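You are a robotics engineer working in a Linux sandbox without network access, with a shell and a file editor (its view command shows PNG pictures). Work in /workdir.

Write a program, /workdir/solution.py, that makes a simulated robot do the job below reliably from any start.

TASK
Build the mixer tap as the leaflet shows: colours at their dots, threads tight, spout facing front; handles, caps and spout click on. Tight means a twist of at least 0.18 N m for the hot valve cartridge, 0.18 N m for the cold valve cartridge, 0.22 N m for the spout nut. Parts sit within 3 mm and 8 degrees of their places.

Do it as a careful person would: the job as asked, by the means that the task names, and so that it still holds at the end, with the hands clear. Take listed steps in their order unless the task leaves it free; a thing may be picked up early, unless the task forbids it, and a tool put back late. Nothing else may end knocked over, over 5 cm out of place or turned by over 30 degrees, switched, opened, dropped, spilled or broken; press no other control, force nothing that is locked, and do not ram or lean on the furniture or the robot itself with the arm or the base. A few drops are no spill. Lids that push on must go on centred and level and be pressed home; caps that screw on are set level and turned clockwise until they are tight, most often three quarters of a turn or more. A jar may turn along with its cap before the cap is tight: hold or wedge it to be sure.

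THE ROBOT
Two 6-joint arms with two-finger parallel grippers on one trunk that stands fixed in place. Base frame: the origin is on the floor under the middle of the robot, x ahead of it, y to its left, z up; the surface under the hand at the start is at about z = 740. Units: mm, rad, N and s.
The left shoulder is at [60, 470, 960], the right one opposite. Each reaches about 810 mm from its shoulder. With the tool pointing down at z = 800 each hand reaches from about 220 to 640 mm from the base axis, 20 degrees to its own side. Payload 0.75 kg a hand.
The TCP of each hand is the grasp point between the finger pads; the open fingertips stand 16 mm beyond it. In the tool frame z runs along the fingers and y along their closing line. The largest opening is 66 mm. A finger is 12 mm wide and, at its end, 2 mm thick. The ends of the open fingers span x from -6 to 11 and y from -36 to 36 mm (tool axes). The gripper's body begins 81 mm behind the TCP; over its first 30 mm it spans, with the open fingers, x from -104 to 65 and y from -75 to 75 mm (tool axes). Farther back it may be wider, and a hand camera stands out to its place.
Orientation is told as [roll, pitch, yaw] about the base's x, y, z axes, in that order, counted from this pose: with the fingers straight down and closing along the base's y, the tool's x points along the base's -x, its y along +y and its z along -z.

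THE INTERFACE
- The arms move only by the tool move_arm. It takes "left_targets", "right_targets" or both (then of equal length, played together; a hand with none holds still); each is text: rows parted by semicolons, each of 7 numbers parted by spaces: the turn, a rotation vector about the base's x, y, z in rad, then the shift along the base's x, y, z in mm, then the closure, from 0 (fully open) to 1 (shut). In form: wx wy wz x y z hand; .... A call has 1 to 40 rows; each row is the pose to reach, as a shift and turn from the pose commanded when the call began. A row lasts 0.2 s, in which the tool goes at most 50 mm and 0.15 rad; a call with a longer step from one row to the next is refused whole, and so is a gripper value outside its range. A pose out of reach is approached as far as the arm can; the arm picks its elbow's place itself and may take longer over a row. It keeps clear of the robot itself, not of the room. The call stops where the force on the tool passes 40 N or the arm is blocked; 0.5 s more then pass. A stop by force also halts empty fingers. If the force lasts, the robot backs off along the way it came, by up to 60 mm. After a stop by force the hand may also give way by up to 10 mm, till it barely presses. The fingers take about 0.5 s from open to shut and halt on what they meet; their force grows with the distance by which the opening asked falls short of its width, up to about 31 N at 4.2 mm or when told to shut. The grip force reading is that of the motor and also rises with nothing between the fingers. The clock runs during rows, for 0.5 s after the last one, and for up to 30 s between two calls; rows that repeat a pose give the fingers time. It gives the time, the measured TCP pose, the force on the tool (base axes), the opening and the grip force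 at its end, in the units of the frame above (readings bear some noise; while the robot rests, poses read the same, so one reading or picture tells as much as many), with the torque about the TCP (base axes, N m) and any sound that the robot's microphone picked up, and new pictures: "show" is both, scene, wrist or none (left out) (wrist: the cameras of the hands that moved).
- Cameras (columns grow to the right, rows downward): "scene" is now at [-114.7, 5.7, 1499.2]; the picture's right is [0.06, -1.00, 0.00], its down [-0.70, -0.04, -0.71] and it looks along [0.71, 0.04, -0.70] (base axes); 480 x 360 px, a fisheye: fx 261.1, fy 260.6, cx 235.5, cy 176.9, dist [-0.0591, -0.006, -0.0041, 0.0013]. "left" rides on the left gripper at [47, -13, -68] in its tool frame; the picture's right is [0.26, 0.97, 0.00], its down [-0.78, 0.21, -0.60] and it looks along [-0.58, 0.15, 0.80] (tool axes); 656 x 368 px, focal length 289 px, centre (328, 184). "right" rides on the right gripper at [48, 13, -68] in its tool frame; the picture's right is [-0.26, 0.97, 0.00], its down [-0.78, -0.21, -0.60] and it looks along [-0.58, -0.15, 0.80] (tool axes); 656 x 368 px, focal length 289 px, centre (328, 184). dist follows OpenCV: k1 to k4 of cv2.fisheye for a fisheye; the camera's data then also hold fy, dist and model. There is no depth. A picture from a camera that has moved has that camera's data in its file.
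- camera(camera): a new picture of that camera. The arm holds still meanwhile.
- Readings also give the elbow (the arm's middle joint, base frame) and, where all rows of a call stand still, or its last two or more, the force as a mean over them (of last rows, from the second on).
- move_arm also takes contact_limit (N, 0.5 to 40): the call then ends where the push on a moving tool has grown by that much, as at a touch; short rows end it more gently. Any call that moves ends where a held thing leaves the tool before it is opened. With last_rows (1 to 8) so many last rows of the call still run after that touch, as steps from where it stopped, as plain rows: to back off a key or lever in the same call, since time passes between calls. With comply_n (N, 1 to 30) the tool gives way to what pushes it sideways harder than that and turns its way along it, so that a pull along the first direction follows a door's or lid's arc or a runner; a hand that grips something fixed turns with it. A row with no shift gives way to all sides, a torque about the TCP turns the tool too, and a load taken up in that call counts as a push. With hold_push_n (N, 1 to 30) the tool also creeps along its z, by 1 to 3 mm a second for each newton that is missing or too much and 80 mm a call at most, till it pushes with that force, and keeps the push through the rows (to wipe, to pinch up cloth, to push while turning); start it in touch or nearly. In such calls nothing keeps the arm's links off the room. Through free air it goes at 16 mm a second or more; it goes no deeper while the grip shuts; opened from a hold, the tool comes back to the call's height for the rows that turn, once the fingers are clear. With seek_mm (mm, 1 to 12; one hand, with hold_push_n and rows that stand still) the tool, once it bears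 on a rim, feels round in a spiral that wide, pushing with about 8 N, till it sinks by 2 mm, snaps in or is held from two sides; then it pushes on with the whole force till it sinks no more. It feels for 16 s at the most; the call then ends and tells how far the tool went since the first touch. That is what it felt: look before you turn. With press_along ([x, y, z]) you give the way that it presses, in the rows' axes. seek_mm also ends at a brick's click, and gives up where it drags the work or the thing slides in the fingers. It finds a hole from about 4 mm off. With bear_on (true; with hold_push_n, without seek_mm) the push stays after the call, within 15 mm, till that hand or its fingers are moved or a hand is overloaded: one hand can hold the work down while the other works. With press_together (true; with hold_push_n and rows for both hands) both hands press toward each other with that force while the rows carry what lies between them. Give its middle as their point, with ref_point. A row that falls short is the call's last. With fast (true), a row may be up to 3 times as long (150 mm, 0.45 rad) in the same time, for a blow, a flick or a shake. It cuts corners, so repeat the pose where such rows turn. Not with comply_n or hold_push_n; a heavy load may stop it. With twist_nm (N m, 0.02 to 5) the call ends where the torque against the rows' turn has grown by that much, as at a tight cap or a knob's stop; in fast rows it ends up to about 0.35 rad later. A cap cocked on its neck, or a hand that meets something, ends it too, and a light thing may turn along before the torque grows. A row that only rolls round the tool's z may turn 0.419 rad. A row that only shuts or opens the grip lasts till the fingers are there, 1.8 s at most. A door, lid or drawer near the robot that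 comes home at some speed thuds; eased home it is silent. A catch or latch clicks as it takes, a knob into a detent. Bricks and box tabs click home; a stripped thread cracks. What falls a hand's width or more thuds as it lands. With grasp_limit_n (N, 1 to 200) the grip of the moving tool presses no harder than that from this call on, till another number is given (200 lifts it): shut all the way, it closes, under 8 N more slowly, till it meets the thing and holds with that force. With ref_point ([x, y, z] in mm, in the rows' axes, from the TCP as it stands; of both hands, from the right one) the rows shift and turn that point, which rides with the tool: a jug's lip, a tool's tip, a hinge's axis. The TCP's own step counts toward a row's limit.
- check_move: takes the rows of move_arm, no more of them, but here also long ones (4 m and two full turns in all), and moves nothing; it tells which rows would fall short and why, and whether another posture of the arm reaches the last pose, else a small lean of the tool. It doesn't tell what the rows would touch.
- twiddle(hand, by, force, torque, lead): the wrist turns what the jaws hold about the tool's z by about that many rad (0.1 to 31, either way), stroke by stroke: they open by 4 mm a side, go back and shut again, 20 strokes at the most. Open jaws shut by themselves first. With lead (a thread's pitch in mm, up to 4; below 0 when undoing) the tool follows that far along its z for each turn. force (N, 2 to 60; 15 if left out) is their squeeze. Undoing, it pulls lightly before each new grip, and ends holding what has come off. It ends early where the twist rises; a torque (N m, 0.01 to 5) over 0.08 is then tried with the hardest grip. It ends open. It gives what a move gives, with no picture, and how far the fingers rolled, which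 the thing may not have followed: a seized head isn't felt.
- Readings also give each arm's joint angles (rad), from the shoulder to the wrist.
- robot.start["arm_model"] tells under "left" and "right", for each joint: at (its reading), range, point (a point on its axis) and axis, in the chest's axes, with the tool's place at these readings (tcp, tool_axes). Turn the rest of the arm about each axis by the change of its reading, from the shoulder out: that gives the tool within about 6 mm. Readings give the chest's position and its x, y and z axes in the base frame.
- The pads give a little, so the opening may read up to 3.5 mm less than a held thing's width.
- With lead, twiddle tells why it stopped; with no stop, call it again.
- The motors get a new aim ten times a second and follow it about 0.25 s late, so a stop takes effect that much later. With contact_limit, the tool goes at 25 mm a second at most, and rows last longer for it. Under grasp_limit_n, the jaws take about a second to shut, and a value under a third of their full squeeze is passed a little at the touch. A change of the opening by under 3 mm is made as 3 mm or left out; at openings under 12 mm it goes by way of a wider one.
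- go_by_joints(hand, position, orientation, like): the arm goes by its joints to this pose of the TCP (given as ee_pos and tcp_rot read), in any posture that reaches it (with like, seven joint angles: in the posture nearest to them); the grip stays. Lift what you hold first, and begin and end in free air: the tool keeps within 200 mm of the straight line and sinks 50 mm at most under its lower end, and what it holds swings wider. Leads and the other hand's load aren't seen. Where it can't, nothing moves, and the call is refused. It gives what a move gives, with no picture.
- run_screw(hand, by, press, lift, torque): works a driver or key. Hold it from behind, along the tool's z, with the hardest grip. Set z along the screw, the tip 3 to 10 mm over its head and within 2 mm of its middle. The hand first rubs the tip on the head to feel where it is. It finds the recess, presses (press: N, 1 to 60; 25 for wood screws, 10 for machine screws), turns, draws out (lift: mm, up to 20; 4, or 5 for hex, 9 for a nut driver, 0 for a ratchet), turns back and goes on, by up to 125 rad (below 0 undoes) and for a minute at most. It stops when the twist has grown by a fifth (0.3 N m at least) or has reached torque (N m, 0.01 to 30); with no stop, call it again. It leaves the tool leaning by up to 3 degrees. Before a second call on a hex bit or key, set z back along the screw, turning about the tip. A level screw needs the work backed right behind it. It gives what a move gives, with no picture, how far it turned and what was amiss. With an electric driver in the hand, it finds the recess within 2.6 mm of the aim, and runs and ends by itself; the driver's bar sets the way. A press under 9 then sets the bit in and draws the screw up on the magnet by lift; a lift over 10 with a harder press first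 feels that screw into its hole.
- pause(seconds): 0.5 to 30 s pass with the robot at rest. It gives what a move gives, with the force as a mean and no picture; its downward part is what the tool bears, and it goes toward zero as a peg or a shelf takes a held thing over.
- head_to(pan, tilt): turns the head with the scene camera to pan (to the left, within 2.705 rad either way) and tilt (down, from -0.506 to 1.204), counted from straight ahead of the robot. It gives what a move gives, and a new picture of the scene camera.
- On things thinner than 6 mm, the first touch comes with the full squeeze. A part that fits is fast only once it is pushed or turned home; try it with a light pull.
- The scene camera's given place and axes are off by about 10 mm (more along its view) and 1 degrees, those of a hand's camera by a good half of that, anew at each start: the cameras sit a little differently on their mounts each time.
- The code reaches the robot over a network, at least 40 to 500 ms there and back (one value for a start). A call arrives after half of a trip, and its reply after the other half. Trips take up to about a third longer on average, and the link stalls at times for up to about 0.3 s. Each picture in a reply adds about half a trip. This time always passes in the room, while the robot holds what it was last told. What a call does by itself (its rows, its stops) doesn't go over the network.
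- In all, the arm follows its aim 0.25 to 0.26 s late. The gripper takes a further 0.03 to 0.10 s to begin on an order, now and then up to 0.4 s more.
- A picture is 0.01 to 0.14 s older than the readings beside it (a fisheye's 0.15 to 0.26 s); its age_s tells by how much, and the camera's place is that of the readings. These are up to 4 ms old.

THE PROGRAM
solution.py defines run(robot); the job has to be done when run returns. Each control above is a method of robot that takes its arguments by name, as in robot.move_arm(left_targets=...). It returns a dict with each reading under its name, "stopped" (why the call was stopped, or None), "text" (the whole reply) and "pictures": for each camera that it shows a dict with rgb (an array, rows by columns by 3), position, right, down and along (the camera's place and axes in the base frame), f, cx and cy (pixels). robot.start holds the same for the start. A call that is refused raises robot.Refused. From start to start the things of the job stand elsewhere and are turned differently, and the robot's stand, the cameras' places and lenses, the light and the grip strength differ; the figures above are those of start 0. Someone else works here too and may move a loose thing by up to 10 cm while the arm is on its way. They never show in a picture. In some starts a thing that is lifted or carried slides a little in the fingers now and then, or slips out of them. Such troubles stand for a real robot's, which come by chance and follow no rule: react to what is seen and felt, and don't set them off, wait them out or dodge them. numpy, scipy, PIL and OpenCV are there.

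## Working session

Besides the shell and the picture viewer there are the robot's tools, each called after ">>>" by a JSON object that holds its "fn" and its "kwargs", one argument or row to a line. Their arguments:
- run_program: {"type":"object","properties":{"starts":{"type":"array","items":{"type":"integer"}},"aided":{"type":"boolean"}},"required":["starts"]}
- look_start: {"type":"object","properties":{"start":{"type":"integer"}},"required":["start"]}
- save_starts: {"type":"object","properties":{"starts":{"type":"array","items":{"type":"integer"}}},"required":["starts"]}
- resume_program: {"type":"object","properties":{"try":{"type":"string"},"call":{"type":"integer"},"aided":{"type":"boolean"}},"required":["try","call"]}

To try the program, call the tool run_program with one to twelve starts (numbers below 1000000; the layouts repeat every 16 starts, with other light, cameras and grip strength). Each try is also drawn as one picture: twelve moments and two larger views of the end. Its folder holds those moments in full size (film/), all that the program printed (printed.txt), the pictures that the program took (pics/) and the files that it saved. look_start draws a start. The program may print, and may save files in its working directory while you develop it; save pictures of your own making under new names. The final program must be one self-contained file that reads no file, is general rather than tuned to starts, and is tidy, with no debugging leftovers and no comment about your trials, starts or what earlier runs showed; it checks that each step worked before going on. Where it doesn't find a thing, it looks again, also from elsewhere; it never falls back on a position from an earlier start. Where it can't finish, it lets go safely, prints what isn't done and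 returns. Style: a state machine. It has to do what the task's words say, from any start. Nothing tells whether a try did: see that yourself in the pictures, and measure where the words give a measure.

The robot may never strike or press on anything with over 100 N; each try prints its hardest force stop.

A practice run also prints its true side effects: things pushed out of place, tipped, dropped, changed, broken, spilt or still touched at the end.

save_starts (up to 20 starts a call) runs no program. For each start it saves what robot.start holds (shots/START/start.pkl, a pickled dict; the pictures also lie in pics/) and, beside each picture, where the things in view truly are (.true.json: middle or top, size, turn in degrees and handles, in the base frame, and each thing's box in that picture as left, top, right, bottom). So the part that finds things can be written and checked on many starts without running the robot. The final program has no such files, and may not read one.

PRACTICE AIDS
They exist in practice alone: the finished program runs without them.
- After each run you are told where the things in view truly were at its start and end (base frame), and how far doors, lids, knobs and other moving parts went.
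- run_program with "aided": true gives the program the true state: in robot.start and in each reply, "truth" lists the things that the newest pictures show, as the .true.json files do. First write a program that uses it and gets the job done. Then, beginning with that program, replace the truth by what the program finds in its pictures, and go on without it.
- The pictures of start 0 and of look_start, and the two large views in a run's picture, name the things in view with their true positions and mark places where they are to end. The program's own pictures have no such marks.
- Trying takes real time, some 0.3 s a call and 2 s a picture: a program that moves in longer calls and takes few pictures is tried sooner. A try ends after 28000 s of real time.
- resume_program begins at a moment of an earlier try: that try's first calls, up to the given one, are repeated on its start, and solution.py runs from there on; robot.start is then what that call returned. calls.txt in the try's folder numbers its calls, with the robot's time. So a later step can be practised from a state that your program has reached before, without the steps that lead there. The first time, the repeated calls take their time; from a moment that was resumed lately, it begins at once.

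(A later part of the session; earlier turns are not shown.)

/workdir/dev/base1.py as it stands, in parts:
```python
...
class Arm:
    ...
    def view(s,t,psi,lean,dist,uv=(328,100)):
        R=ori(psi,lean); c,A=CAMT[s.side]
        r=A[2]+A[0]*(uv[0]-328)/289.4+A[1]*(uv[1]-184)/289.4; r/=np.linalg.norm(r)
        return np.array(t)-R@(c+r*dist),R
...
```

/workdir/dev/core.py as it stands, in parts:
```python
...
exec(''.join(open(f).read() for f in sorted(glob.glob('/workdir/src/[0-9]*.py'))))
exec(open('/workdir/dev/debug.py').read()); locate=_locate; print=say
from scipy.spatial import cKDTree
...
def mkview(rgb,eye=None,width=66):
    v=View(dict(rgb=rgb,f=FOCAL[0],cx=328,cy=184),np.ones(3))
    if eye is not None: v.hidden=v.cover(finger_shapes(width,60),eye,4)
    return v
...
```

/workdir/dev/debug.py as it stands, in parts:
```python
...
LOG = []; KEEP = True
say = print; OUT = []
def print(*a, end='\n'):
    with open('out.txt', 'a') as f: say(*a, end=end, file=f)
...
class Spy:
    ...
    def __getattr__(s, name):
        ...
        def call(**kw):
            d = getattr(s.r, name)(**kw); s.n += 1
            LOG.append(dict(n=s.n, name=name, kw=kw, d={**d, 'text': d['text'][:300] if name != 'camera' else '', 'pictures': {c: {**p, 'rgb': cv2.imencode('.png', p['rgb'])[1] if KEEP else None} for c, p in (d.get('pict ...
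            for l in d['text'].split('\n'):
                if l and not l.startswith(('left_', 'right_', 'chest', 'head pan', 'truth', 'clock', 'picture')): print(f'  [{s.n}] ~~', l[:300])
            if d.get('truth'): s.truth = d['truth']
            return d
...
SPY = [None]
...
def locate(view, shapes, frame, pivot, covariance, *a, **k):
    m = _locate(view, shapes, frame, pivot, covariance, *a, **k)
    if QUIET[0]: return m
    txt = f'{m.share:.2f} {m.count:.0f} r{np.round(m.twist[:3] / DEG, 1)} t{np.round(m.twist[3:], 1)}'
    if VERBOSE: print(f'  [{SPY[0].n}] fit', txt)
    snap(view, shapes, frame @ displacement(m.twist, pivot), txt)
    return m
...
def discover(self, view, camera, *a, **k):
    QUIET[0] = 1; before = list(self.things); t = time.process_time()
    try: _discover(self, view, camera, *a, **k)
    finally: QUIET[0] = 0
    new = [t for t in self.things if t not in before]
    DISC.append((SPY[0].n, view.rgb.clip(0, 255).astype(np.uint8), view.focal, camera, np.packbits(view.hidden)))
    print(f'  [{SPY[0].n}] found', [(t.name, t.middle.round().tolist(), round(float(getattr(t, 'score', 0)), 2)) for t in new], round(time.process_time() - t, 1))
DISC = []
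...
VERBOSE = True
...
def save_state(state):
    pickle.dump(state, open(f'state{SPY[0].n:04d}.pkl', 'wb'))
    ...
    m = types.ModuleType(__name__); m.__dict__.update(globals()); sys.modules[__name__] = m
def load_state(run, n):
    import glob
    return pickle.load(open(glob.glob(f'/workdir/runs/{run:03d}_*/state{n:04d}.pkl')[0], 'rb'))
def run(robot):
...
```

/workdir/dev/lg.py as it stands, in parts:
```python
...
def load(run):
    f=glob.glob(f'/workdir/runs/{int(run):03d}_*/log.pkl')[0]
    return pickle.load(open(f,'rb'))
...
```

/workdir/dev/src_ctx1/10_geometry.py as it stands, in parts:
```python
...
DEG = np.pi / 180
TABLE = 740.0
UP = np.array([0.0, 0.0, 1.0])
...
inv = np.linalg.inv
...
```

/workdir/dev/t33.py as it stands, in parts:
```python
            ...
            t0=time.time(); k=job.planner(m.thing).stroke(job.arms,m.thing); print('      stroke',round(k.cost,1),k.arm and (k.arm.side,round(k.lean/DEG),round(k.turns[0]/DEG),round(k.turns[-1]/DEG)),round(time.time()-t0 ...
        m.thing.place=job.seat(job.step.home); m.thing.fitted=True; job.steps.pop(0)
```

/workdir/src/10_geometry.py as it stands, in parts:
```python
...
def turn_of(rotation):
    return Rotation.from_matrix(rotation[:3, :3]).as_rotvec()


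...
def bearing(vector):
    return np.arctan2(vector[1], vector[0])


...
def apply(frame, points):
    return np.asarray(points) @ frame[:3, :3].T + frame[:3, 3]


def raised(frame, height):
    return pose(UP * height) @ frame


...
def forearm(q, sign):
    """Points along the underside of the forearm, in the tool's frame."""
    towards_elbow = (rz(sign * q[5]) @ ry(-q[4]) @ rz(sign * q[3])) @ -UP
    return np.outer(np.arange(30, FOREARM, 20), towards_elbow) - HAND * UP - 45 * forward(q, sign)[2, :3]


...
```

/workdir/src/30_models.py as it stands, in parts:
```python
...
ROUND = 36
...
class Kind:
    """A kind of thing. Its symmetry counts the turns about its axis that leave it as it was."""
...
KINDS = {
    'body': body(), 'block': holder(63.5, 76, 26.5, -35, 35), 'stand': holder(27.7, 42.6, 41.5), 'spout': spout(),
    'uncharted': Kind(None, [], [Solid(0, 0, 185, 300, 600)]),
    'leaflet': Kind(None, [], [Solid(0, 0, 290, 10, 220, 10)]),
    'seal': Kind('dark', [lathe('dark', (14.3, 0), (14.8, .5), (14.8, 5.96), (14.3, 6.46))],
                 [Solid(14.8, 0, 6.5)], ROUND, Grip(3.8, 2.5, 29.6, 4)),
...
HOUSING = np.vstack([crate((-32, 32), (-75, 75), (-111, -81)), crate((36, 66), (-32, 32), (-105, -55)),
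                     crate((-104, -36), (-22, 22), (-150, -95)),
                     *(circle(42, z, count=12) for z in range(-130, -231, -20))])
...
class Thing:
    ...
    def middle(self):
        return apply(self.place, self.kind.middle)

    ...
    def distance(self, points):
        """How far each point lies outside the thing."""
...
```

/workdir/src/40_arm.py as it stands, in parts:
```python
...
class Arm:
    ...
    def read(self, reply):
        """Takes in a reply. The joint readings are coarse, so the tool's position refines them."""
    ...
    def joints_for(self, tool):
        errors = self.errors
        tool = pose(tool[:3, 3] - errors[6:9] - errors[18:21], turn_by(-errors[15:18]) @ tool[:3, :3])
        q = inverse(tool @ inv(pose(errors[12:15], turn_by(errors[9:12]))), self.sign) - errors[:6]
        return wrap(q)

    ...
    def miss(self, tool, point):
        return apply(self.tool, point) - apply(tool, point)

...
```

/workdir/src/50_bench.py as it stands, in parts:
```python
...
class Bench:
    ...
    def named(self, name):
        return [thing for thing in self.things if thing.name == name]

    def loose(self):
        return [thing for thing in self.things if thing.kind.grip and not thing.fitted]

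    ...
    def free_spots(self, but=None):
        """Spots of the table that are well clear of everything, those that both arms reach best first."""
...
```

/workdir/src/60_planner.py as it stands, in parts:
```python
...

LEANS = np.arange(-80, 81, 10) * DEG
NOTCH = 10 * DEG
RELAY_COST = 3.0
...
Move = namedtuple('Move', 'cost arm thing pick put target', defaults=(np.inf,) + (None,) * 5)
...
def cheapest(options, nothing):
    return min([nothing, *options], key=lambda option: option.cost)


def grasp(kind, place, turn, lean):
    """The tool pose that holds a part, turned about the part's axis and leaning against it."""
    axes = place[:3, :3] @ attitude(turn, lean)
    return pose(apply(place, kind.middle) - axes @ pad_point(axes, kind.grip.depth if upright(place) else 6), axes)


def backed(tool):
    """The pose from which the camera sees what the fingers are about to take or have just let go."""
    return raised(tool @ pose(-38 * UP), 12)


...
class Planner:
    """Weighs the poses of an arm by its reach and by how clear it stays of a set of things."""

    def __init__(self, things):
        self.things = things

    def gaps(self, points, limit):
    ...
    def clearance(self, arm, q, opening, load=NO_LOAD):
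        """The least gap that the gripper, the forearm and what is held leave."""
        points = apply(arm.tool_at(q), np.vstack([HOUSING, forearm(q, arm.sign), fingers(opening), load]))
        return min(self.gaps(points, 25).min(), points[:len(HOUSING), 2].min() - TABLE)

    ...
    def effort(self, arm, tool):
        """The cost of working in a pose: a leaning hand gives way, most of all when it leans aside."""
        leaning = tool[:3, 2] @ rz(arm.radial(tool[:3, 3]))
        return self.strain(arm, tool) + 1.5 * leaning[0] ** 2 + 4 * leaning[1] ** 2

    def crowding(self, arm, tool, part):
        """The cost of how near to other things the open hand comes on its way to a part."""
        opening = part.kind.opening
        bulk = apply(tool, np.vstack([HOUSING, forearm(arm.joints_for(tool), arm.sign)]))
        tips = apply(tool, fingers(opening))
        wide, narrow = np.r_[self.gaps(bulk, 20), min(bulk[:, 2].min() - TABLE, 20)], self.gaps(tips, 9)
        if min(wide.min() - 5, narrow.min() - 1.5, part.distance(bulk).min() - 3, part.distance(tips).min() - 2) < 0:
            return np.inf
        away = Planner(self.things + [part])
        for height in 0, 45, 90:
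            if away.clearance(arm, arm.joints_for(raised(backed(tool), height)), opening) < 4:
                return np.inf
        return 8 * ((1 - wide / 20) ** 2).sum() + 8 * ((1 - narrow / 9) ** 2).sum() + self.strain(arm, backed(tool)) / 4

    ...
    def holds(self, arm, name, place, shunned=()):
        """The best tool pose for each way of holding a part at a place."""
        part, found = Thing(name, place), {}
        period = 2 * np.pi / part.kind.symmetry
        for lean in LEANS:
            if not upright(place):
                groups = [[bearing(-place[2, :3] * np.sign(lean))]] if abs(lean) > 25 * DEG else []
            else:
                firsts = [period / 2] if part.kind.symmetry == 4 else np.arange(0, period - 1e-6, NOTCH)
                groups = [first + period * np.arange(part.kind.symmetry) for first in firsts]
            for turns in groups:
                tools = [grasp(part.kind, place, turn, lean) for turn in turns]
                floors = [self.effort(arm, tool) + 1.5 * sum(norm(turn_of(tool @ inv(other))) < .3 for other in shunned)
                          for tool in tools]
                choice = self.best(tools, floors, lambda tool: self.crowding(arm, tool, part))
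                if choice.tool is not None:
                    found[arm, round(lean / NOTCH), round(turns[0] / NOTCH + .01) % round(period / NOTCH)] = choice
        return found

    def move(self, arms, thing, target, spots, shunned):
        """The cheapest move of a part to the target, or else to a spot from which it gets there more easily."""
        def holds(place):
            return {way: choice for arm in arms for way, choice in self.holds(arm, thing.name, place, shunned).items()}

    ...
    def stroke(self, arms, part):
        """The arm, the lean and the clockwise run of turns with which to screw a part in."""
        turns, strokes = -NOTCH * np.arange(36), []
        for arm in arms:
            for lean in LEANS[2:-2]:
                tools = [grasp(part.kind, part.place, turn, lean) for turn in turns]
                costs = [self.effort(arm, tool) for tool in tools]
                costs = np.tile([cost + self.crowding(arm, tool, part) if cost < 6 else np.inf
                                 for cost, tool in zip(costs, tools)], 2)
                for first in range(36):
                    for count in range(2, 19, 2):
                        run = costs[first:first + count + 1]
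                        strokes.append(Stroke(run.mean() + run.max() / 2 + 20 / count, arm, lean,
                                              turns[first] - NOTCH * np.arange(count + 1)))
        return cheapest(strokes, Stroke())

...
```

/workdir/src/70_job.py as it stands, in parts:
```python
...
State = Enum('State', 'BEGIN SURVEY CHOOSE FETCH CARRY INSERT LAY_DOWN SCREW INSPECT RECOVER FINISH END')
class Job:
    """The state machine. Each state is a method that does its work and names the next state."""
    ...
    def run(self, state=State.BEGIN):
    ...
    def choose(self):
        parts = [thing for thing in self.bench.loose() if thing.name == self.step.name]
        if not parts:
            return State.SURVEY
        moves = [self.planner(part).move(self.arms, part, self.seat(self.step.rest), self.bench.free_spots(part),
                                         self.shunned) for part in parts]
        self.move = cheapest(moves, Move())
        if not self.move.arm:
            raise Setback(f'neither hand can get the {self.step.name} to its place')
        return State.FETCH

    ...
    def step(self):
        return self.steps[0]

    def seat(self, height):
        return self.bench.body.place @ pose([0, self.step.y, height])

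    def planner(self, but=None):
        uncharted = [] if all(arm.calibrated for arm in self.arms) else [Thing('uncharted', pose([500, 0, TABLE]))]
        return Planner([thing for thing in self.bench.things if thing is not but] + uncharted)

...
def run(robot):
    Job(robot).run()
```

```bash
cd /workdir; cat >> dev/t33.py <<'E'
    for t in job.bench.loose():
        print(t.name,t.middle); P=job.planner(t)
        for a in job.arms:
            print(a.side,{k[1:]:round(v.cost,1) for k,v in P.holds(a,t.name,t.place).items()})
            P=Planner([x for x in job.bench.things if x is not t and x.name!='spout']); print(a.side,{k[1:]:round(v.cost,1) for k,v in P.holds(a,t.name,t.place).items()})
            P=job.planner(t)
    print([(t.name,t.place[:3,3]) for t in job.bench.things if t.name in ('leaflet','stand')])
E
sed -i 's/^        m.thing.place=job.seat(job.step.home); m.thing.fitted=True; job.steps.pop(0)/        m.thing.place=job.seat(job.step.home); m.thing.fitted=True; job.steps.pop(0)\n        if len(job.steps)==2: break/' dev/t33.py; python3 dev/t33.py 13 | tail -12 | cut -c1-400
```

```text
red cap         left    2.8 at [526. 223.] pick h  10 l 20 put h -40 l 20  1.0
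spout [ 635.55 -327.33  848.02]
left {}
left {}
right {(-8, 25): np.float64(3.5), (-8, 26): np.float64(3.8), (-7, 25): np.float64(3.2), (-7, 26): np.float64(3.4), (-7, 27): np.float64(3.8), (-6, 25): np.float64(2.7), (-6, 26): np.float64(2.9), (-6, 27): np.float64(3.2), (-5, 26): np.float64(2.3), (-5, 27): np.float64(2.6), (-5, 28): np.float64(4.5), (-4, 27): np.float64(2.0), (-4, 28): np.float64(3.6), (-3, 18): np.float64(0.7), (-2, 18): np.fl
right {(-8, 25): np.float64(3.5), (-8, 26): np.float64(3.8), (-7, 25): np.float64(3.2), (-7, 26): np.float64(3.4), (-7, 27): np.float64(3.8), (-6, 25): np.float64(2.7), (-6, 26): np.float64(2.9), (-6, 27): np.float64(3.2), (-5, 26): np.float64(2.3), (-5, 27): np.float64(2.6), (-5, 28): np.float64(4.5), (-4, 27): np.float64(2.0), (-4, 28): np.float64(3.6), (-3, 18): np.float64(0.7), (-2, 18): np.fl
blue cap [ 687.41 -257.33  745.  ]
left {}
left {}
right {}
right {(-4, 0): np.float64(1.1), (-3, 0): np.float64(0.7), (-2, 0): np.float64(1.3), (3, 0): np.float64(0.9), (4, 0): np.float64(1.3)}
[('leaflet', array([757.07, -51.  , 740.  ])), ('stand', array([ 635.55, -327.33,  740.02]))]
```

```bash
cd /workdir; cat >> dev/t33.py <<'E'
    t=job.bench.named('blue cap')[0]; P=job.planner(t); a=job.arms[1]
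    for lean in (20,30,40,50,-30,-40,-50):
        for h in range(-60,100,10):
            T=grasp(t.kind,t.place,(h+(180 if lean<0 else 0))*DEG,lean*DEG); e=P.effort(a,T)
            if e<np.inf:
                bulk=apply(T,np.vstack([HOUSING,forearm(a.joints_for(T),a.sign)]))
                print(lean,h,round(e,1),[(x.name,round(x.distance(bulk).min())) for x in P.things if x.distance(bulk).min()<20],round(bulk[:,2].min()-TABLE),[round(P.clearance(a,a.joints_for(raised(backed(T),k)),33)) for k in (0,45,90)])
E
python3 dev/t33.py 13 | tail -n +24 | cut -c1-200
```

```text
right {}
right {(-4, 0): np.float64(1.1), (-3, 0): np.float64(0.7), (-2, 0): np.float64(1.3), (3, 0): np.float64(0.9), (4, 0): np.float64(1.3)}
[('leaflet', array([757.07, -51.  , 740.  ])), ('stand', array([ 635.55, -327.33,  740.02]))]
30 -10 0.9 [('spout', -6)] 35 [-4, 0, 25]
30 0 0.6 [('stand', 10), ('spout', -5)] 35 [-3, -3, 21]
30 10 0.5 [('stand', 1), ('spout', -4)] 35 [-6, -6, 10]
30 20 0.4 [('stand', -2), ('spout', -6)] 35 [-6, -5, -5]
30 30 0.5 [('stand', -7), ('spout', -7)] 35 [-7, -7, -5]
30 40 0.6 [('stand', -7), ('spout', -6)] 35 [-5, -6, -5]
30 50 0.9 [('stand', -7), ('spout', -6)] 35 [-6, -6, -5]
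40 -20 1.3 [('spout', 1)] 19 [13, 13, 25]
40 -10 1.0 [('spout', -6)] 19 [0, 0, 19]
40 0 1.4 [('stand', 10), ('spout', -5)] 19 [-5, -5, 10]
40 10 2.2 [('stand', -1), ('spout', -8)] 19 [-4, -1, 4]
40 30 2.2 [('stand', -13), ('spout', -7)] 19 [-9, -6, -3]
40 40 1.4 [('stand', -16), ('spout', -5)] 19 [-6, -5, -5]
40 50 1.0 [('stand', -15), ('spout', -7)] 19 [-4, -5, -4]
40 60 1.3 [('stand', -13), ('spout', -8)] 19 [-4, -6, -2]
50 -20 1.7 [('spout', 14)] 4 [23, 15, 25]
50 -10 1.7 [('stand', 20), ('spout', -2)] 4 [4, 0, 10]
50 0 2.6 [('stand', 10), ('spout', -3)] 4 [5, -4, 3]
50 40 2.8 [('stand', -15), ('spout', -6)] 4 [-7, -7, -4]
50 50 1.8 [('stand', -15), ('spout', -7)] 4 [-7, -6, -4]
50 60 1.7 [('stand', -15), ('spout', -8)] 4 [-8, -6, -6]
-30 -20 1.4 [('spout', -1)] 47 [3, 12, 25]
-30 -10 0.9 [('spout', -6)] 47 [-2, 0, 25]
-30 0 0.7 [('spout', -4)] 47 [-5, -5, 25]
-30 10 0.7 [('spout', -8)] 47 [-6, -3, 25]
-30 30 0.7 [('spout', -6)] 47 [-4, -8, 18]
-30 40 0.7 [('spout', -8)] 47 [-6, -7, 21]
-30 50 0.9 [('stand', 17), ('spout', -8)] 47 [-3, -7, 21]
-30 60 1.4 [('stand', 19), ('spout', -7)] 47 [-3, -8, 18]
-40 -20 1.3 [('spout', 4)] 21 [16, 13, 25]
-40 -10 1.1 [('spout', -6)] 21 [-1, 0, 17]
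-40 0 1.7 [('stand', 20), ('spout', -4)] 21 [-4, -4, 13]
-40 40 1.8 [('stand', 7), ('spout', -5)] 21 [-7, -7, 7]
-40 50 1.2 [('stand', 6), ('spout', -6)] 21 [-6, -3, 2]
-40 60 1.3 [('stand', 6), ('spout', -8)] 21 [-8, -6, 1]
-50 -20 1.7 [('spout', 17)] -5 [24, 16, 25]
-50 -10 1.6 [('spout', 2)] -5 [6, -1, 10]
-50 0 2.6 [('stand', 15), ('spout', -5)] -5 [2, -4, -2]
-50 40 2.8 [('stand', -1), ('spout', -6)] -5 [-8, -8, -5]
-50 50 1.8 [('stand', -5), ('spout', -5)] -5 [-6, -4, -4]
-50 60 1.7 [('stand', -3), ('spout', -6)] -5 [-7, -5, -3]
```

```bash
cd /workdir; python3 - <<'E'
p='/workdir/src/60_planner.py'; s=open(p).read()
s=s.replace("LEANS = np.arange(-80, 81, 10) * DEG\n","")
s=s.replace('''    def __init__(self, things):
        self.things = things
''','''    def __init__(self, things, notch=NOTCH):
        self.things, self.notch = things, notch
''')
s=s.replace('''        for lean in LEANS:
            if not upright''','''        for lean in np.arange(-80 * DEG, 81 * DEG, self.notch):
            if not upright''')
s=s.replace("np.arange(0, period - 1e-6, NOTCH)\n                groups = [first + period * np.arange(part.kind.symmetry) for first in firsts]","np.arange(0, period - 1e-6, NOTCH)\n                groups = [first + np.arange(0, 2 * np.pi - 1e-6, period) for first in firsts]")
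s=s.replace("period = 2 * np.pi / part.kind.symmetry\n","period = self.notch if part.kind.symmetry == ROUND else 2 * np.pi / part.kind.symmetry\n")
s=s.replace("found[arm, round(lean / NOTCH), round(turns[0] / NOTCH + .01) % round(period / NOTCH)] = choice","found[arm, round(lean / DEG), round(turns[0] / NOTCH + .01) % max(1, round(period / NOTCH))] = choice")
s=s.replace("for lean in LEANS[2:-2]:","for lean in np.arange(-60 * DEG, 61 * DEG, self.notch):")
s=s.replace("wide.min() - 5,","wide.min() - 4,")
open(p,'w').write(s)
p='/workdir/src/70_job.py'; s=open(p).read()
s=s.replace('''        moves = [self.planner(part).move(self.arms, part, self.seat(self.step.rest), self.bench.free_spots(part),
                                         self.shunned) for part in parts]
        self.move = cheapest(moves, Move())
        if not self.move.arm:
''','''        for notch in NOTCH, NOTCH / 3:
            self.move = cheapest([self.planner(part, notch).move(self.arms, part, self.seat(self.step.rest),
                                                                 self.bench.free_spots(part), self.shunned)
                                  for part in parts], Move())
            if self.move.cost < 9:
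                break
        if not self.move.arm:
''')
s=s.replace("def planner(self, but=None):","def planner(self, but=None, notch=NOTCH):").replace("if thing is not but] + uncharted)","if thing is not but] + uncharted, notch)")
open(p,'w').write(s)
p='/workdir/dev/debug.py'; s=open(p).read()
s=s.replace("    DISC.append((SPY[0].n, view.rgb.clip(0, 255).astype(np.uint8), view.focal, camera, np.packbits(view.hidden)))\n","")
s=s.replace("(t.name, t.middle.round().tolist(), round(float(getattr(t, 'score', 0)), 2))","(t.name, t.middle.round().tolist())")
s=s.replace("def load_state(run, n):\n    import glob\n    return pickle.load(open(glob.glob(f'/workdir/runs/{run:03d}_*/state{n:04d}.pkl')[0], 'rb'))",
"""class Loader(pickle.Unpickler):
    def find_class(s, m, n):
        return globals()[n] if n in globals() and not m.startswith(('numpy', 'builtins', 'scipy')) else super().find_class(m, n)
def load_state(run, n):
    job, state = Loader(open(f'/workdir/runs/{run}/state{n:04d}.pkl', 'rb')).load()
    return job, state
Kind.__reduce__ = lambda k: (kind_named, ([n for n in KINDS if KINDS[n] is k][0],))
def kind_named(n): return KINDS[n]""")
s=s.replace("    if VERBOSE: print(f'  [{SPY[0].n}] fit', txt)","    if VERBOSE: print(f'  [{SPY[0].n}] fit', sys._getframe(1).f_code.co_name, sys._getframe(2).f_code.co_name, txt)")
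open(p,'w').write(s)
E
cat > dev/main.py <<'E'
def hl(T):
    z = T[:3, 2]; h = bearing(np.cross(T[:3, 1], UP)); return f'h{h / DEG:.0f} l{np.arcsin(z @ [np.cos(h), np.sin(h), 0]) / DEG:.0f}'
def clock(): return next((e['d']['clock'] for e in LOG[::-1] if 'clock' in e['d']), 0)
JOB = [None]; STOP = [None]
def wrap_state(name):
    f = getattr(Job, name)
    def g(self):
        JOB[0] = self
        if name in ('choose', 'fetch', 'carry', 'insert', 'screw', 'inspect', 'recover', 'survey'):
            for a in self.arms: a.reply = {k: v for k, v in a.reply.items() if k != 'pictures'}
            save_state((self, name))
        if STOP[0] and STOP[0](self, name): return State.FINISH if name != 'finish' else f(self)
        print(f'[{SPY[0].n}] t={clock():.0f} {name.upper()}', self.steps[0].name if self.steps else '')
        t = time.process_time(); r = f(self)
        if name == 'choose' and self.move and self.move.arm:
            m = self.move; print(f'    plan {m.arm.side} {m.cost:.1f} at {m.thing.middle.round()} pick {hl(m.pick)} put {hl(m.put)} to {m.target[:3, 3].round()} cpu {time.process_time() - t:.1f}')
        if name == 'inspect' and SPY[0].truth: print('    truth', [(t['name'], t['centre'], t['tilt'], t['yaw']) for t in SPY[0].truth if self.move.thing.name.split()[-1] in t['name']])
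        return r
    setattr(Job, name, g)
for _s in State:
    if _s != State.END: wrap_state(_s.name.lower())
def wrap_arm(name):
    f = getattr(Arm, name)
    def g(self, *a, **k):
        r = f(self, *a, **k); job = JOB[0]; txt = ''
        if name in ('come', 'steer'): txt = f'miss {self.miss(a[0], a[1])} ang {turn_of(self.tool @ inv(a[0])) / DEG}'
        if name == 'bear': txt = f'F{a[2]} miss {self.miss(a[0][-1], a[1])} ang {turn_of(self.tool @ inv(a[0][-1])) / DEG} twist {self.twist:.2f}'
        if job.held and job.move.target[2, 3] > TABLE + 30: txt += f' foot {apply(inv(job.seat(0)) @ self.tool, job.held.place[:3, 3])}'
        if name != 'steer' or sys._getframe(1).f_code.co_name != 'come':
            print(f'  [{SPY[0].n}] {name}', txt, 'lag', np.round((self.command - self.q) * 1e3).astype(int).tolist(), 'F', self.force.round().astype(int).tolist(), 'w', self.width)
        return r
    setattr(Arm, name, g)
for _n in 'come', 'steer', 'bear', 'close': wrap_arm(_n)
def main(r):
    if RESUME:
        job, state = load_state(*RESUME); job.robot = r; r.n = RESUME[1]
        for a in job.arms: a.robot = r
        state = State[state.upper()]
    else: job, state = Job(r), State.BEGIN
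    try: job.run(state)
    finally: say('left', [s.name for s in job.steps], 'clock', round(clock()))
E
cat > dev/b.sh <<'E'
#!/bin/bash
# usage: b.sh [run n] ; extra python in dev/extra.py
cd /workdir; if [ -n "$1" ]; then echo "RESUME = ('$1', $2)" > /tmp/res.py; else echo "RESUME = None" > /tmp/res.py; fi
touch dev/extra.py; dev/build.sh dev/debug.py /tmp/res.py dev/main.py dev/extra.py
E
chmod +x dev/b.sh; echo "STOP[0] = lambda job, name: len(job.steps) <= 9" > dev/extra.py; dev/b.sh; sed -i 's/^def mkview.*/def mkview(rgb,eye=None,width=66):/; s/v=View(dict(rgb=rgb,f=FOCAL\[0\],cx=328,cy=184),np.ones(3))/v=View(rgb,FOCAL[0],[327.5,183.5])/' dev/core.py
```

```text
1602 solution.py
```

>>> {"fn": "run_program", "kwargs": {
  "starts": [0,13],
  "aided": true
}}

```text
start 0: the program ran to its end; ended at 175 s after 90 calls; force stops 2, the hardest at 48 N; side effects: none; picture: runs/030_start0/film.png
truly, at the start (base frame, mm): valve seal middle [314.0, 230.0, 743.0], turned -159.0 degrees; chrome shroud middle [598.0, 248.0, 759.0], turned -87.0 degrees; valve seal middle [335.0, 144.0, 743.0], turned 151.0 degrees; chrome shroud middle [291.0, -142.0, 759.0], turned -52.0 degrees; nylon gland ring middle [474.0, 325.0, 743.0], turned 135.0 degrees; spout nut middle [617.0, -309.0, 750.0], turned -172.0 degrees; swan neck spout middle [539.0, -210.0, 835.0], turned -90.0 degrees; hot valve cartridge middle [645.0, 377.0, 753.0], turned 123.0 degrees; cold valve cartridge middle [414.0, 149.0, 757.0], turned 141.0 degrees; hot cross handle middle [644.0, 101.0, 755.0], turned -165.0 degrees; cold cross handle middle [334.0, -47.0, 755.0], turned 126.0 degrees; cold index cap middle [370.0, 92.0, 746.0], turned -59.0 degrees
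truly, at the end (base frame, mm): valve seal middle [490.0, 176.0, 790.0], turned 175.0 degrees; chrome shroud middle [291.0, -142.0, 759.0], turned -52.0 degrees; spout nut middle [617.0, -309.0, 750.0], turned -172.0 degrees; swan neck spout middle [539.0, -210.0, 835.0], turned -90.0 degrees; cold valve cartridge middle [414.0, 149.0, 757.0], turned 141.0 degrees; cold cross handle middle [334.0, -47.0, 755.0], turned 126.0 degrees; leaflet middle [814.0, 100.0, 873.0], turned -91.0 degrees
left ['seal', 'red cartridge', 'blue cartridge', 'gland ring', 'nut', 'shroud', 'shroud', 'red handle', 'blue handle', 'red cap', 'blue cap', 'spout'] clock 175
real 115 cpu 14 calls 90

start 13: the program ran to its end; ended at 242 s after 105 calls; force stops 0; side effects: none; picture: runs/030_start13/film.png
truly, at the start (base frame, mm): valve seal middle [505.0, -177.0, 743.0], turned -157.0 degrees; chrome shroud middle [365.0, 97.0, 759.0], turned -44.0 degrees; valve seal middle [305.0, -213.0, 743.0], turned 99.0 degrees; chrome shroud middle [474.0, -281.0, 759.0], turned 16.0 degrees; nylon gland ring middle [648.0, 129.0, 743.0], turned 132.0 degrees; spout nut middle [663.0, -112.0, 750.0], turned -142.0 degrees; swan neck spout middle [589.0, -310.0, 835.0], turned -90.0 degrees; hot valve cartridge middle [472.0, 368.0, 753.0], turned -177.0 degrees; cold valve cartridge middle [427.0, 195.0, 753.0], turned 94.0 degrees; hot cross handle middle [598.0, 405.0, 755.0], turned -8.0 degrees; cold cross handle middle [355.0, -95.0, 755.0], turned 118.0 degrees; hot index cap middle [517.0, 240.0, 746.0], turned -15.0 degrees; cold index cap middle [681.0, -242.0, 746.0], turned 48.0 degrees
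truly, at the end (base frame, mm): valve seal middle [540.0, 76.0, 790.0], turned -96.0 degrees; chrome shroud middle [365.0, 97.0, 759.0], turned -44.0 degrees; chrome shroud middle [474.0, -281.0, 759.0], turned 16.0 degrees; nylon gland ring middle [648.0, 129.0, 743.0], turned 132.0 degrees; spout nut middle [663.0, -112.0, 750.0], turned -142.0 degrees; swan neck spout middle [589.0, -310.0, 835.0], turned -90.0 degrees; hot valve cartridge middle [472.0, 368.0, 753.0], turned -177.0 degrees; cold valve cartridge middle [427.0, 195.0, 753.0], turned 94.0 degrees; hot cross handle middle [598.0, 405.0, 755.0], turned -8.0 degrees; cold cross handle middle [355.0, -95.0, 755.0], turned 118.0 degrees
left ['seal', 'red cartridge', 'blue cartridge', 'gland ring', 'nut', 'shroud', 'shroud', 'red handle', 'blue handle', 'red cap', 'blue cap', 'spout'] clock 242
real 159 cpu 18 calls 105
```

```bash
cd /workdir; cut -c1-260 runs/030_start0/out.txt; echo; tail -n 42 runs/030_start13/out.txt | cut -c1-260
```

```text
[0] t=0 BEGIN seal
  [3] fit add_fixture __init__ 0.85 181 r[ 0.  -0.   0.5] t[ 7.5 -0.5  0. ]
  [3] fit add_fixture __init__ 0.90 66 r[-0.  -0.   0.6] t[-2.1  5.1  0. ]
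  [3] fit add_fixture __init__ 0.69 22 r[ 0.  -0.  -0.3] t[ 0.8 -3.3  0. ]
  [4] ~~ left joints allow a turn about the tool's z of: [2.967, -2.967]
  [5] ~~ taken
  [6] ~~ taken
  [7] ~~ left joints allow a turn about the tool's z of: [3.84, -2.094]
  [8] ~~ taken
  [9] ~~ taken
  [10] ~~ taken
  [10] fit sight see_body 0.99 389 r[-0.9 -3.7  3.9] t[  4.6 -14.4   7.3]
  [11] ~~ left joints allow a turn about the tool's z of: [4.014, -1.92]
  [12] ~~ taken
  [12] fit sight see_body 0.89 386 r[-0.2  0.2 -0.1] t[-1.2 -2.   0.7]
  [13] ~~ left joints allow a turn about the tool's z of: [2.269, -3.665]
  [14] ~~ taken
  [14] fit sight see_body 0.98 336 r[0.2 0.1 0. ] t[-0.5  0.6  0.7]
  [15] ~~ left joints allow a turn about the tool's z of: [3.142, -2.967]
  [16] ~~ right joints allow a turn about the tool's z of: [2.967, -2.967]
  [17] ~~ taken
  [18] ~~ taken
  [19] ~~ right joints allow a turn about the tool's z of: [3.316, -2.618]
  [20] ~~ taken
  [21] ~~ taken
  [22] ~~ taken
  [22] fit sight see_body 0.98 292 r[ 1.8  3.1 -0.6] t[-18.6  -7.8   5.7]
  [23] ~~ right joints allow a turn about the tool's z of: [3.665, -2.443]
  [24] ~~ taken
  [24] fit sight see_body 0.97 337 r[ 0.1 -0.2 -0.1] t[ 1.  -1.  -0.6]
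  [25] ~~ right joints allow a turn about the tool's z of: [2.443, -3.491]
  [26] ~~ taken
  [26] fit sight see_body 0.98 367 r[ 0.4 -0.   0.2] t[-0.3  2.   0.6]
[26] t=48 SURVEY seal
  [27] ~~ right joints allow a turn about the tool's z of: [3.142, -2.967]
  [28] ~~ right joints allow a turn about the tool's z of: [3.142, -2.967]
  [30] ~~ left joints allow a turn about the tool's z of: [3.142, -2.793]
  [31] ~~ taken
  [31] fit sight see_body 1.00 68 r[-0.1 -0.1 -0. ] t[ 1.9 -0.   1. ]
  [31] fit sight see_body 1.00 69 r[-0. -0.  0.] t[-0.2  0.2  0.2]
  [31] fit sight see_part 0.70 59 r[ 0.   0.  -0.4] t[-0.9 -4.4  0.2]
  [31] found [('red cartridge', [647.0, 396.0, 753.0]), ('red cap', [463.0, 446.0, 745.0]), ('gland ring', [479.0, 336.0, 744.0])] 0.8
  [32] ~~ left joints allow a turn about the tool's z of: [3.142, -2.793]
  [33] ~~ taken
  [33] fit sight see_body 0.00 0 r[0. 0. 0.] t[0. 0. 0.]
  [33] found [('shroud', [605.0, 262.0, 766.0])] 0.5
  [34] ~~ left joints allow a turn about the tool's z of: [3.142, -2.793]
  [35] ~~ taken
  [35] fit sight see_body 0.86 274 r[-0.1 -0.1  0. ] t[ 0.2 -0.2  0.3]
  [35] found [('blue cartridge', [418.0, 161.0, 753.0]), ('blue cap', [378.0, 102.0, 745.0]), ('seal', [320.0, 239.0, 744.0])] 1.0
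  [36] ~~ left joints allow a turn about the tool's z of: [3.142, -2.793]
  [37] ~~ taken
  [37] fit sight see_body 0.94 250 r[0. 0. 0.] t[-0.3  0.3 -0.2]
  [37] fit sight see_body 0.94 250 r[-0. -0.  0.] t[ 0.  0. -0.]
  [37] fit sight see_part 0.83 29 r[ 0.  0. -0.] t[-2.2  2.4 -0.1]
  [37] found [('seal', [342.0, 153.0, 744.0])] 0.1
  [38] ~~ left joints allow a turn about the tool's z of: [3.142, -2.793]
  [39] ~~ taken
  [39] fit sight see_body 0.00 0 r[0. 0. 0.] t[0. 0. 0.]
  [39] found [('red handle', [652.0, 116.0, 759.0])] 0.3
  [40] ~~ left joints allow a turn about the tool's z of: [3.142, -2.793]
  [41] ~~ taken
  [41] fit sight see_body 0.95 226 r[-0.   0.1 -0. ] t[ 0.5  0.3 -1.1]
  [41] fit sight see_body 0.95 229 r[-0.  -0.1 -0. ] t[ 0.1 -0.  -0.1]
  [41] fit sight see_part 0.73 35 r[ 0.   0.  -0.8] t[-0.3  1.7 -0.1]
  [41] found [('blue handle', [343.0, -38.0, 759.0])] 0.3
  [42] ~~ left joints allow a turn about the tool's z of: [3.142, -2.793]
  [43] ~~ taken
  [43] fit sight see_body 1.00 63 r[-0. -0. -0.] t[ 0.5 -0.5  0.4]
  [43] found [('shroud', [301.0, -133.0, 766.0])] 0.1
  [44] ~~ left joints allow a turn about the tool's z of: [3.142, -2.967]
  [45] ~~ left joints allow a turn about the tool's z of: [3.142, -2.967]
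  [46] ~~ right joints allow a turn about the tool's z of: [2.967, -2.967]
  [47] ~~ taken
  [47] fit sight see_body 0.00 0 r[0. 0. 0.] t[0. 0. 0.]
  [47] fit sight see_body 0.00 0 r[0. 0. 0.] t[0. 0. 0.]
  [47] fit sight see_part 0.48 27 r[0.  0.  1.1] t[-4.   2.  -0.1]
  [47] found [('nut', [625.0, -297.0, 753.0])] 0.1
[47] t=103 CHOOSE seal
    plan left 0.5 at [342. 153. 744.] pick h-60 l-0 put h-39 l0 to [498. 187. 787.] cpu 2.4
[47] t=103 FETCH seal
  [48] ~~ right joints allow a turn about the tool's z of: [3.142, -2.967]
  [49] ~~ left joints allow a turn about the tool's z of: [2.967, -3.142]
  [50] ~~ taken
  [50] fit sight see_body 0.97 246 r[ 0.1 -0.1  0.1] t[-0.2  1.2  0.2]
  [50] fit sight see_part 1.00 51 r[-0. -0. -0.] t[ 0.1  0.  -0.1]
  [51] ~~ left joints allow a turn about the tool's z of: [2.967, -3.142]
  [52] ~~ left joints allow a turn about the tool's z of: [2.967, -3.142]
  [53] ~~ left joints allow a turn about the tool's z of: [2.967, -3.142]
  [53] come miss [ 0.    0.38 -0.77] ang [ 0.2   0.21 -0.03] lag [0, -5, -7, 4, -3, 1] F [0, 1, 2] w 44.0
  [54] ~~ left joints allow a turn about the tool's z of: [2.967, -3.142]
  [54] close  lag [0, -22, -6, 4, -1, -1] F [0, 0, -1] w 31.0
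  [55] ~~ taken
  [55] fit see_held fetch 1.00 56 r[ 0.6 -3.5  0.1] t[-0.2  0.5  1.6]
  [56] ~~ left joints allow a turn about the tool's z of: [2.967, -3.142]
[56] t=128 CARRY seal
  [57] ~~ left joints allow a turn about the tool's z of: [2.967, -2.967]
  [58] ~~ taken
  [58] fit see_held mind_slide 0.35 14 r[0. 3. 0.] t[-0.   0.   1.5]
  [58] fit sight see_body 0.92 417 r[0.1 0.2 0.1] t[-0.3  1.   0.6]
[58] t=131 INSERT seal
  [59] ~~ left joints allow a turn about the tool's z of: [2.967, -2.967]
  [60] ~~ left joints allow a turn about the tool's z of: [2.967, -2.967]
  [61] ~~ left joints allow a turn about the tool's z of: [2.967, -2.967]
  [62] ~~ left joints allow a turn about the tool's z of: [2.967, -2.967]
  [62] come miss [-0.08  0.04 -1.1 ] ang [ 0.19  0.08 -0.  ] foot [-0.08  0.04 50.8 ] lag [0, -15, -6, 3, -5, -3] F [-3, 2, 1] w 16.1
  [63] ~~ left joints allow a turn about the tool's z of: [2.967, -2.967]
  [63] steer miss [ 1.98 -1.17  3.26] ang [-0.17 -0.41  0.04] foot [ 1.96 -1.18 50.06] lag [0, -5, -7, -1, 2, 0] F [-2, 2, 2] w 16.1
  [64] ~~ left joints allow a turn about the tool's z of: [2.967, -2.967]
  [64] steer miss [ 1.95 -1.37  3.67] ang [-0.14 -0.4  -0.  ] foot [ 1.94 -1.39 49.74] lag [-1, 2, -5, 1, 6, -3] F [-5, 4, 5] w 16.1
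  [65] ~~ left joints allow a turn about the tool's z of: [2.967, -2.967]
  [65] steer miss [ 1.14 -0.86  1.55] ang [ 0.16  0.05 -0.01] foot [ 1.13 -0.87 47.29] lag [0, 2, -1, 0, -1, 0] F [-5, 4, 6] w 16.1
  [66] ~~ left joints allow a turn about the tool's z of: [2.967, -2.967]
  [67] ~~ left joints allow a turn about the tool's z of: [2.967, -2.967]
  [68] ~~ left joints allow a turn about the tool's z of: [2.967, -2.967]
[68] t=144 INSPECT seal
  [69] ~~ taken
  [69] fit sight see_body 1.00 395 r[ 0.  0. -0.] t[ 0.  -0.2  0.1]
  [69] fit inspect g 0.98 50 r[-0.3 -0.3  0.8] t[ 0.3 -0.4 -0.1]
    truth [('valve seal', [490.0, 176.0, 790.0], 0, 175.0)]
[69] t=144 CHOOSE seal
    plan left 1.1 at [320. 239. 744.] pick h-40 l-20 put h151 l-20 to [499.  35. 787.] cpu 1.0
[69] t=144 FETCH seal
  [70] ~~ left joints allow a turn about the tool's z of: [3.142, -2.793]
  [71] ~~ taken
  [71] fit sight see_body 1.00 33 r[-0.  0.  0.] t[-0.2  0.  -0.4]
  [71] fit sight see_part 1.00 49 r[-0. -0. -0.] t[ 0.8 -0.4 -0.3]
  [72] ~~ left joints allow a turn about the tool's z of: [3.142, -2.793]
  [73] ~~ left joints allow a turn about the tool's z of: [3.142, -2.793]
  [74] ~~ left joints allow a turn about the tool's z of: [3.142, -2.793]
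  [74] come miss [-0.51  0.29 -0.11] ang [ 0.33  0.31 -0.04] lag [0, -6, -6, 0, -6, 0] F [-2, 2, 2] w 44.0
  [75] ~~ left joints allow a turn about the tool's z of: [3.142, -2.793]
  [75] close  lag [0, -22, -7, 0, 3, 0] F [0, -2, -1] w 31.0
  [76] ~~ taken
  [76] fit see_held fetch 1.00 55 r[-0.2  0.5 -0.1] t[1.1 0.3 0.1]
  [77] ~~ left joints allow a turn about the tool's z of: [3.142, -2.793]
[77] t=156 CARRY seal
  [78] ~~ left joints allow a turn about the tool's z of: [0.349, -5.585]
  [79] ~~ taken
  [79] fit see_held mind_slide 0.29 12 r[ 0.  0. -0.] t[ 1.6 -0.1 -0.6]
  [79] fit sight see_body 0.96 469 r[ 0.1 -0.2  0.1] t[ 0.2  0.7 -0.2]
[79] t=162 INSERT seal
  [80] ~~ left joints allow a turn about the tool's z of: [0.349, -5.585]
  [81] ~~ left joints allow a turn about the tool's z of: [0.349, -5.585]
  [82] ~~ left joints allow a turn about the tool's z of: [0.349, -5.585]
  [83] ~~ left joints allow a turn about the tool's z of: [0.349, -5.585]
  [83] come miss [-0.03  0.   -0.84] ang [ 0.34  0.27 -0.07] foot [-0.03  0.   51.06] lag [0, -17, -7, 0, 2, 4] F [-1, 2, 0] w 0.0
  [84] ~~ left joints allow a turn about the tool's z of: [0.349, -5.585]
  [84] steer miss [-0.21  0.59  1.47] ang [ 0.54  0.38 -0.09] foot [-0.2   0.59 48.54] lag [0, -9, -6, -2, -10, 6] F [-3, 5, 2] w 0.0
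  [85] ~~ left joints allow a turn about the tool's z of: [0.349, -5.585]
  [85] steer miss [ 0.46 -0.39  1.72] ang [ 0.28  0.23 -0.03] foot [ 0.46 -0.4  47.42] lag [0, -7, -6, 0, -4, 3] F [-2, 3, 2] w 0.0
  [86] ~~ left joints allow a turn about the tool's z of: [0.349, -5.585]
  [86] steer miss [-0.03  0.09 -1.4 ] ang [ 0.44  0.38 -0.05] foot [-0.03  0.09 44.3 ] lag [0, -9, -7, 1, 1, 3] F [-3, 5, 0] w 0.0
  [87] ~~ left joints allow a turn about the tool's z of: [0.349, -5.585]
  [88] ~~ left joints allow a turn about the tool's z of: [0.349, -5.585]
  [89] ~~ left joints allow a turn about the tool's z of: [0.349, -5.585]
  [89] ~~ stops so far: 1, the hardest at 44 N
  [89] ~~ stopped in row 4 (left hand): the force on the tool passed its limit at 44 N (the readings are from after the stop); the commanded pose is now the measured one
INSERT: the left arm was stopped: stopped in row 4 (left hand): the force on the tool passed its limit at 44 N (the readings are from after the stop); the commanded pose is now the measured one
[89] t=174 RECOVER seal
[89] t=174 FINISH seal
Not done: the seal
Not done: the red cartridge
Not done: the blue cartridge
Not done: the gland ring
Not done: the nut
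Not done: the shroud
Not done: the shroud
Not done: the red handle
Not done: the blue handle
Not done: the red cap
Not done: the blue cap
Not done: the spout
  [90] ~~ left joints allow a turn about the tool's z of: [0.349, -5.585]
  [90] ~~ stops so far: 2, the hardest at 48 N
  [90] ~~ stopped in row 4 (left hand): the force on the tool passed its limit at 48 N (the readings are from after the stop); the commanded pose is now the measured one
FINISH: the left arm was stopped: stopped in row 4 (left hand): the force on the tool passed its limit at 48 N (the readings are from after the stop); the commanded pose is now the measured one

  [92] ~~ taken
  [92] fit sight see_body 0.73 288 r[-0.   0.   0.1] t[ 0.2 -0.   0.2]
  [92] fit inspect g 1.00 56 r[-0.2 -0.1  1.4] t[ 0.1 -0.2 -0.4]
    truth [('valve seal', [540.0, 76.0, 790.0], 0, -96.0)]
[92] t=203 CHOOSE seal
    plan right 1.1 at [ 312. -229.  744.] pick h40 l-20 put h-160 l-20 to [548. -93. 787.] cpu 0.7
[92] t=203 FETCH seal
  [93] ~~ left joints allow a turn about the tool's z of: [2.967, -3.142]
  [94] ~~ left joints allow a turn about the tool's z of: [2.967, -3.142]
  [95] ~~ right joints allow a turn about the tool's z of: [2.967, -3.142]
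  [96] ~~ taken
  [96] fit sight see_body 0.00 0 r[0. 0. 0.] t[0. 0. 0.]
  [96] fit sight see_part 1.00 50 r[ 0. -0.  0.] t[ 0.6  0.4 -0.7]
  [97] ~~ right joints allow a turn about the tool's z of: [2.967, -3.142]
  [98] ~~ right joints allow a turn about the tool's z of: [2.967, -3.142]
  [99] ~~ right joints allow a turn about the tool's z of: [2.967, -3.142]
  [100] ~~ right joints allow a turn about the tool's z of: [2.967, -3.142]
  [100] come miss [ 0.19  0.23 -1.21] ang [-0.05  0.2   0.11] lag [0, -2, -6, -3, 6, 5] F [-2, -2, 1] w 43.7
  [101] ~~ right joints allow a turn about the tool's z of: [2.967, -3.142]
  [101] close  lag [0, -22, -5, 0, -2, 0] F [-2, -2, -1] w 31.7
  [102] ~~ taken
  [102] fit see_held fetch 0.76 45 r[-0.2 -3.4 -0. ] t[ 0.1 -0.1  1.8]
  [103] ~~ right joints allow a turn about the tool's z of: [2.967, -3.142]
[103] t=232 CARRY seal
  [104] ~~ right joints allow a turn about the tool's z of: [3.142, -2.967]
  [104] ~~ stopped in row 6 (right hand): the held thing left the tool; the commanded pose is now the measured one
CARRY: the right arm was stopped: stopped in row 6 (right hand): the held thing left the tool; the commanded pose is now the measured one
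[104] t=234 RECOVER seal
[104] t=234 FINISH seal
Not done: the seal
Not done: the red cartridge
Not done: the blue cartridge
Not done: the gland ring
Not done: the nut
Not done: the shroud
Not done: the shroud
Not done: the red handle
Not done: the blue handle
Not done: the red cap
Not done: the blue cap
Not done: the spout
  [105] ~~ right joints allow a turn about the tool's z of: [2.967, -2.967]
```

```bash
cd /workdir; sed -i "s/'clock', 'picture'))/'clock', 'picture', 'taken', 'left joints', 'right joints'))/" dev/debug.py; python3 dev/sh.py 030_start0 55 58 69 76 79 --raw --crop 300,200,1000,736 -s .7 -c 3; grep -a -n "close\|come" runs/030_start13/out.txt | cut -c1-200; python3 - <<'E'
import pickle
for r in ('030_start0','030_start13'):
    print([(e['n'],e['d'].get('left_width'),e['d'].get('left_gripper_force'),e['d'].get('right_width'),e['d'].get('right_gripper_force')) for e in pickle.load(open(f'/workdir/runs/{r}/log.pkl','rb')) if e['n']>52 and 'left_width' in e['d'] and (e['d']['left_width']<40 or e['d']['right_width']<40)])
E
```

```text
5 (750, 1470, 3)
96:  [51] come miss [ 0.16  0.5  -0.55] ang [ 0.26 -0.01 -0.02] lag [0, -17, -7, -4, 5, 1] F [0, 0, 0] w 43.9
98:  [52] close  lag [0, -28, -4, -2, -3, 0] F [1, 1, 0] w 25.2
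109:  [59] come miss [-0.01  0.43  0.34] ang [-0.13  0.09  0.07] lag [-1, -6, -6, 0, -4, 1] F [-2, -2, 2] w 15.9
128:  [72] come miss [-0.25  0.38 -0.19] ang [-0.02  0.13  0.17] lag [0, -16, -6, -3, -7, 0] F [-2, 5, 1] w 43.9
130:  [73] close  lag [0, -27, -6, -1, 1, 3] F [1, -3, 0] w 25.2
147:  [84] come miss [0.81 0.35 0.33] ang [ 0.23 -0.32  0.03] foot [ 0.81  0.36 52.23] lag [0, -18, -6, 6, -3, -4] F [1, -1, 1] w 15.9
177:  [100] come miss [ 0.19  0.23 -1.21] ang [-0.05  0.2   0.11] lag [0, -2, -6, -3, 6, 5] F [-2, -2, 1] w 43.7
179:  [101] close  lag [0, -22, -5, 0, -2, 0] F [-2, -2, -1] w 31.7
[(54, 31.0, 0.1, 66.0, 0.1), (56, 16.1, 4.9, 66.0, 0.1), (57, 16.1, 5.0, 66.0, 0.1), (59, 16.1, 4.9, 66.0, 0.1), (60, 16.1, 5.1, 66.0, 0.1), (61, 16.1, 4.4, 66.0, 0.0), (62, 16.1, 4.4, 66.0, 0.0), (63, 16.1, 5.3, 66.0, 0.1), (64, 16.1, 4.9, 66.0, 0.0), (65, 16.1, 4.7, 66.0, 0.1), (66, 16.1, 4.9, 66.0, 0.1), (75, 31.0, 0.1, 66.0, 0.0), (77, 0.0, 2.6, 66.0, 0.0), (78, 0.0, 2.0, 66.0, 0.1), (80, 0.0, 2.4, 66.0, 0.0), (81, 0.0, 1.8, 66.0, 0.1), (82, 0.0, 1.7, 66.0, 0.0), (83, 0.0, 2.2, 66.0, 0.1), (84, 0.0, 1.9, 66.0, 0.0), (85, 0.0, 2.2, 66.0, 0.1), (86, 0.0, 1.3, 66.0, 0.1), (87, 0.0, 1.7, 66.0, 0.1), (88, 7.9, 0.0, 66.0, 0.1), (89, 4.4, 0.0, 66.0, 0.0), (90, 12.5, 0.1, 66.0, 0.1)]
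[(54, 66.0, 0.1, 15.9, 5.3), (55, 66.0, 0.1, 15.9, 5.3), (57, 66.0, 0.1, 15.9, 5.2), (58, 66.0, 0.1, 15.9, 5.1), (59, 66.0, 0.1, 15.9, 5.5), (60, 66.0, 0.0, 15.9, 5.3), (73, 25.2, 0.8, 43.7, 0.1), (75, 15.9, 5.6, 43.7, 0.1), (76, 15.9, 4.9, 43.7, 0.2), (78, 15.9, 5.1, 43.7, 0.0), (79, 15.9, 5.2, 43.7, 0.1), (80, 15.9, 5.6, 43.7, 0.0), (81, 15.9, 5.0, 43.7, 0.1), (82, 15.9, 5.5, 43.7, 0.1), (83, 15.9, 4.4, 43.7, 0.1), (84, 15.9, 5.5, 43.7, 0.0), (85, 15.9, 5.0, 43.7, 0.0), (86, 16.1, 5.3, 43.7, 0.0), (87, 16.1, 5.1, 43.7, 0.0), (88, 16.1, 5.4, 43.7, 0.0), (89, 15.9, 5.0, 43.7, 0.1), (101, 43.9, 0.0, 31.7, 0.1), (103, 43.9, 0.0, 17.4, 3.1), (104, 43.9, 0.0, 0.0, 0.2), (105, 43.9, 0.1, 0.0, 0.0)]
```

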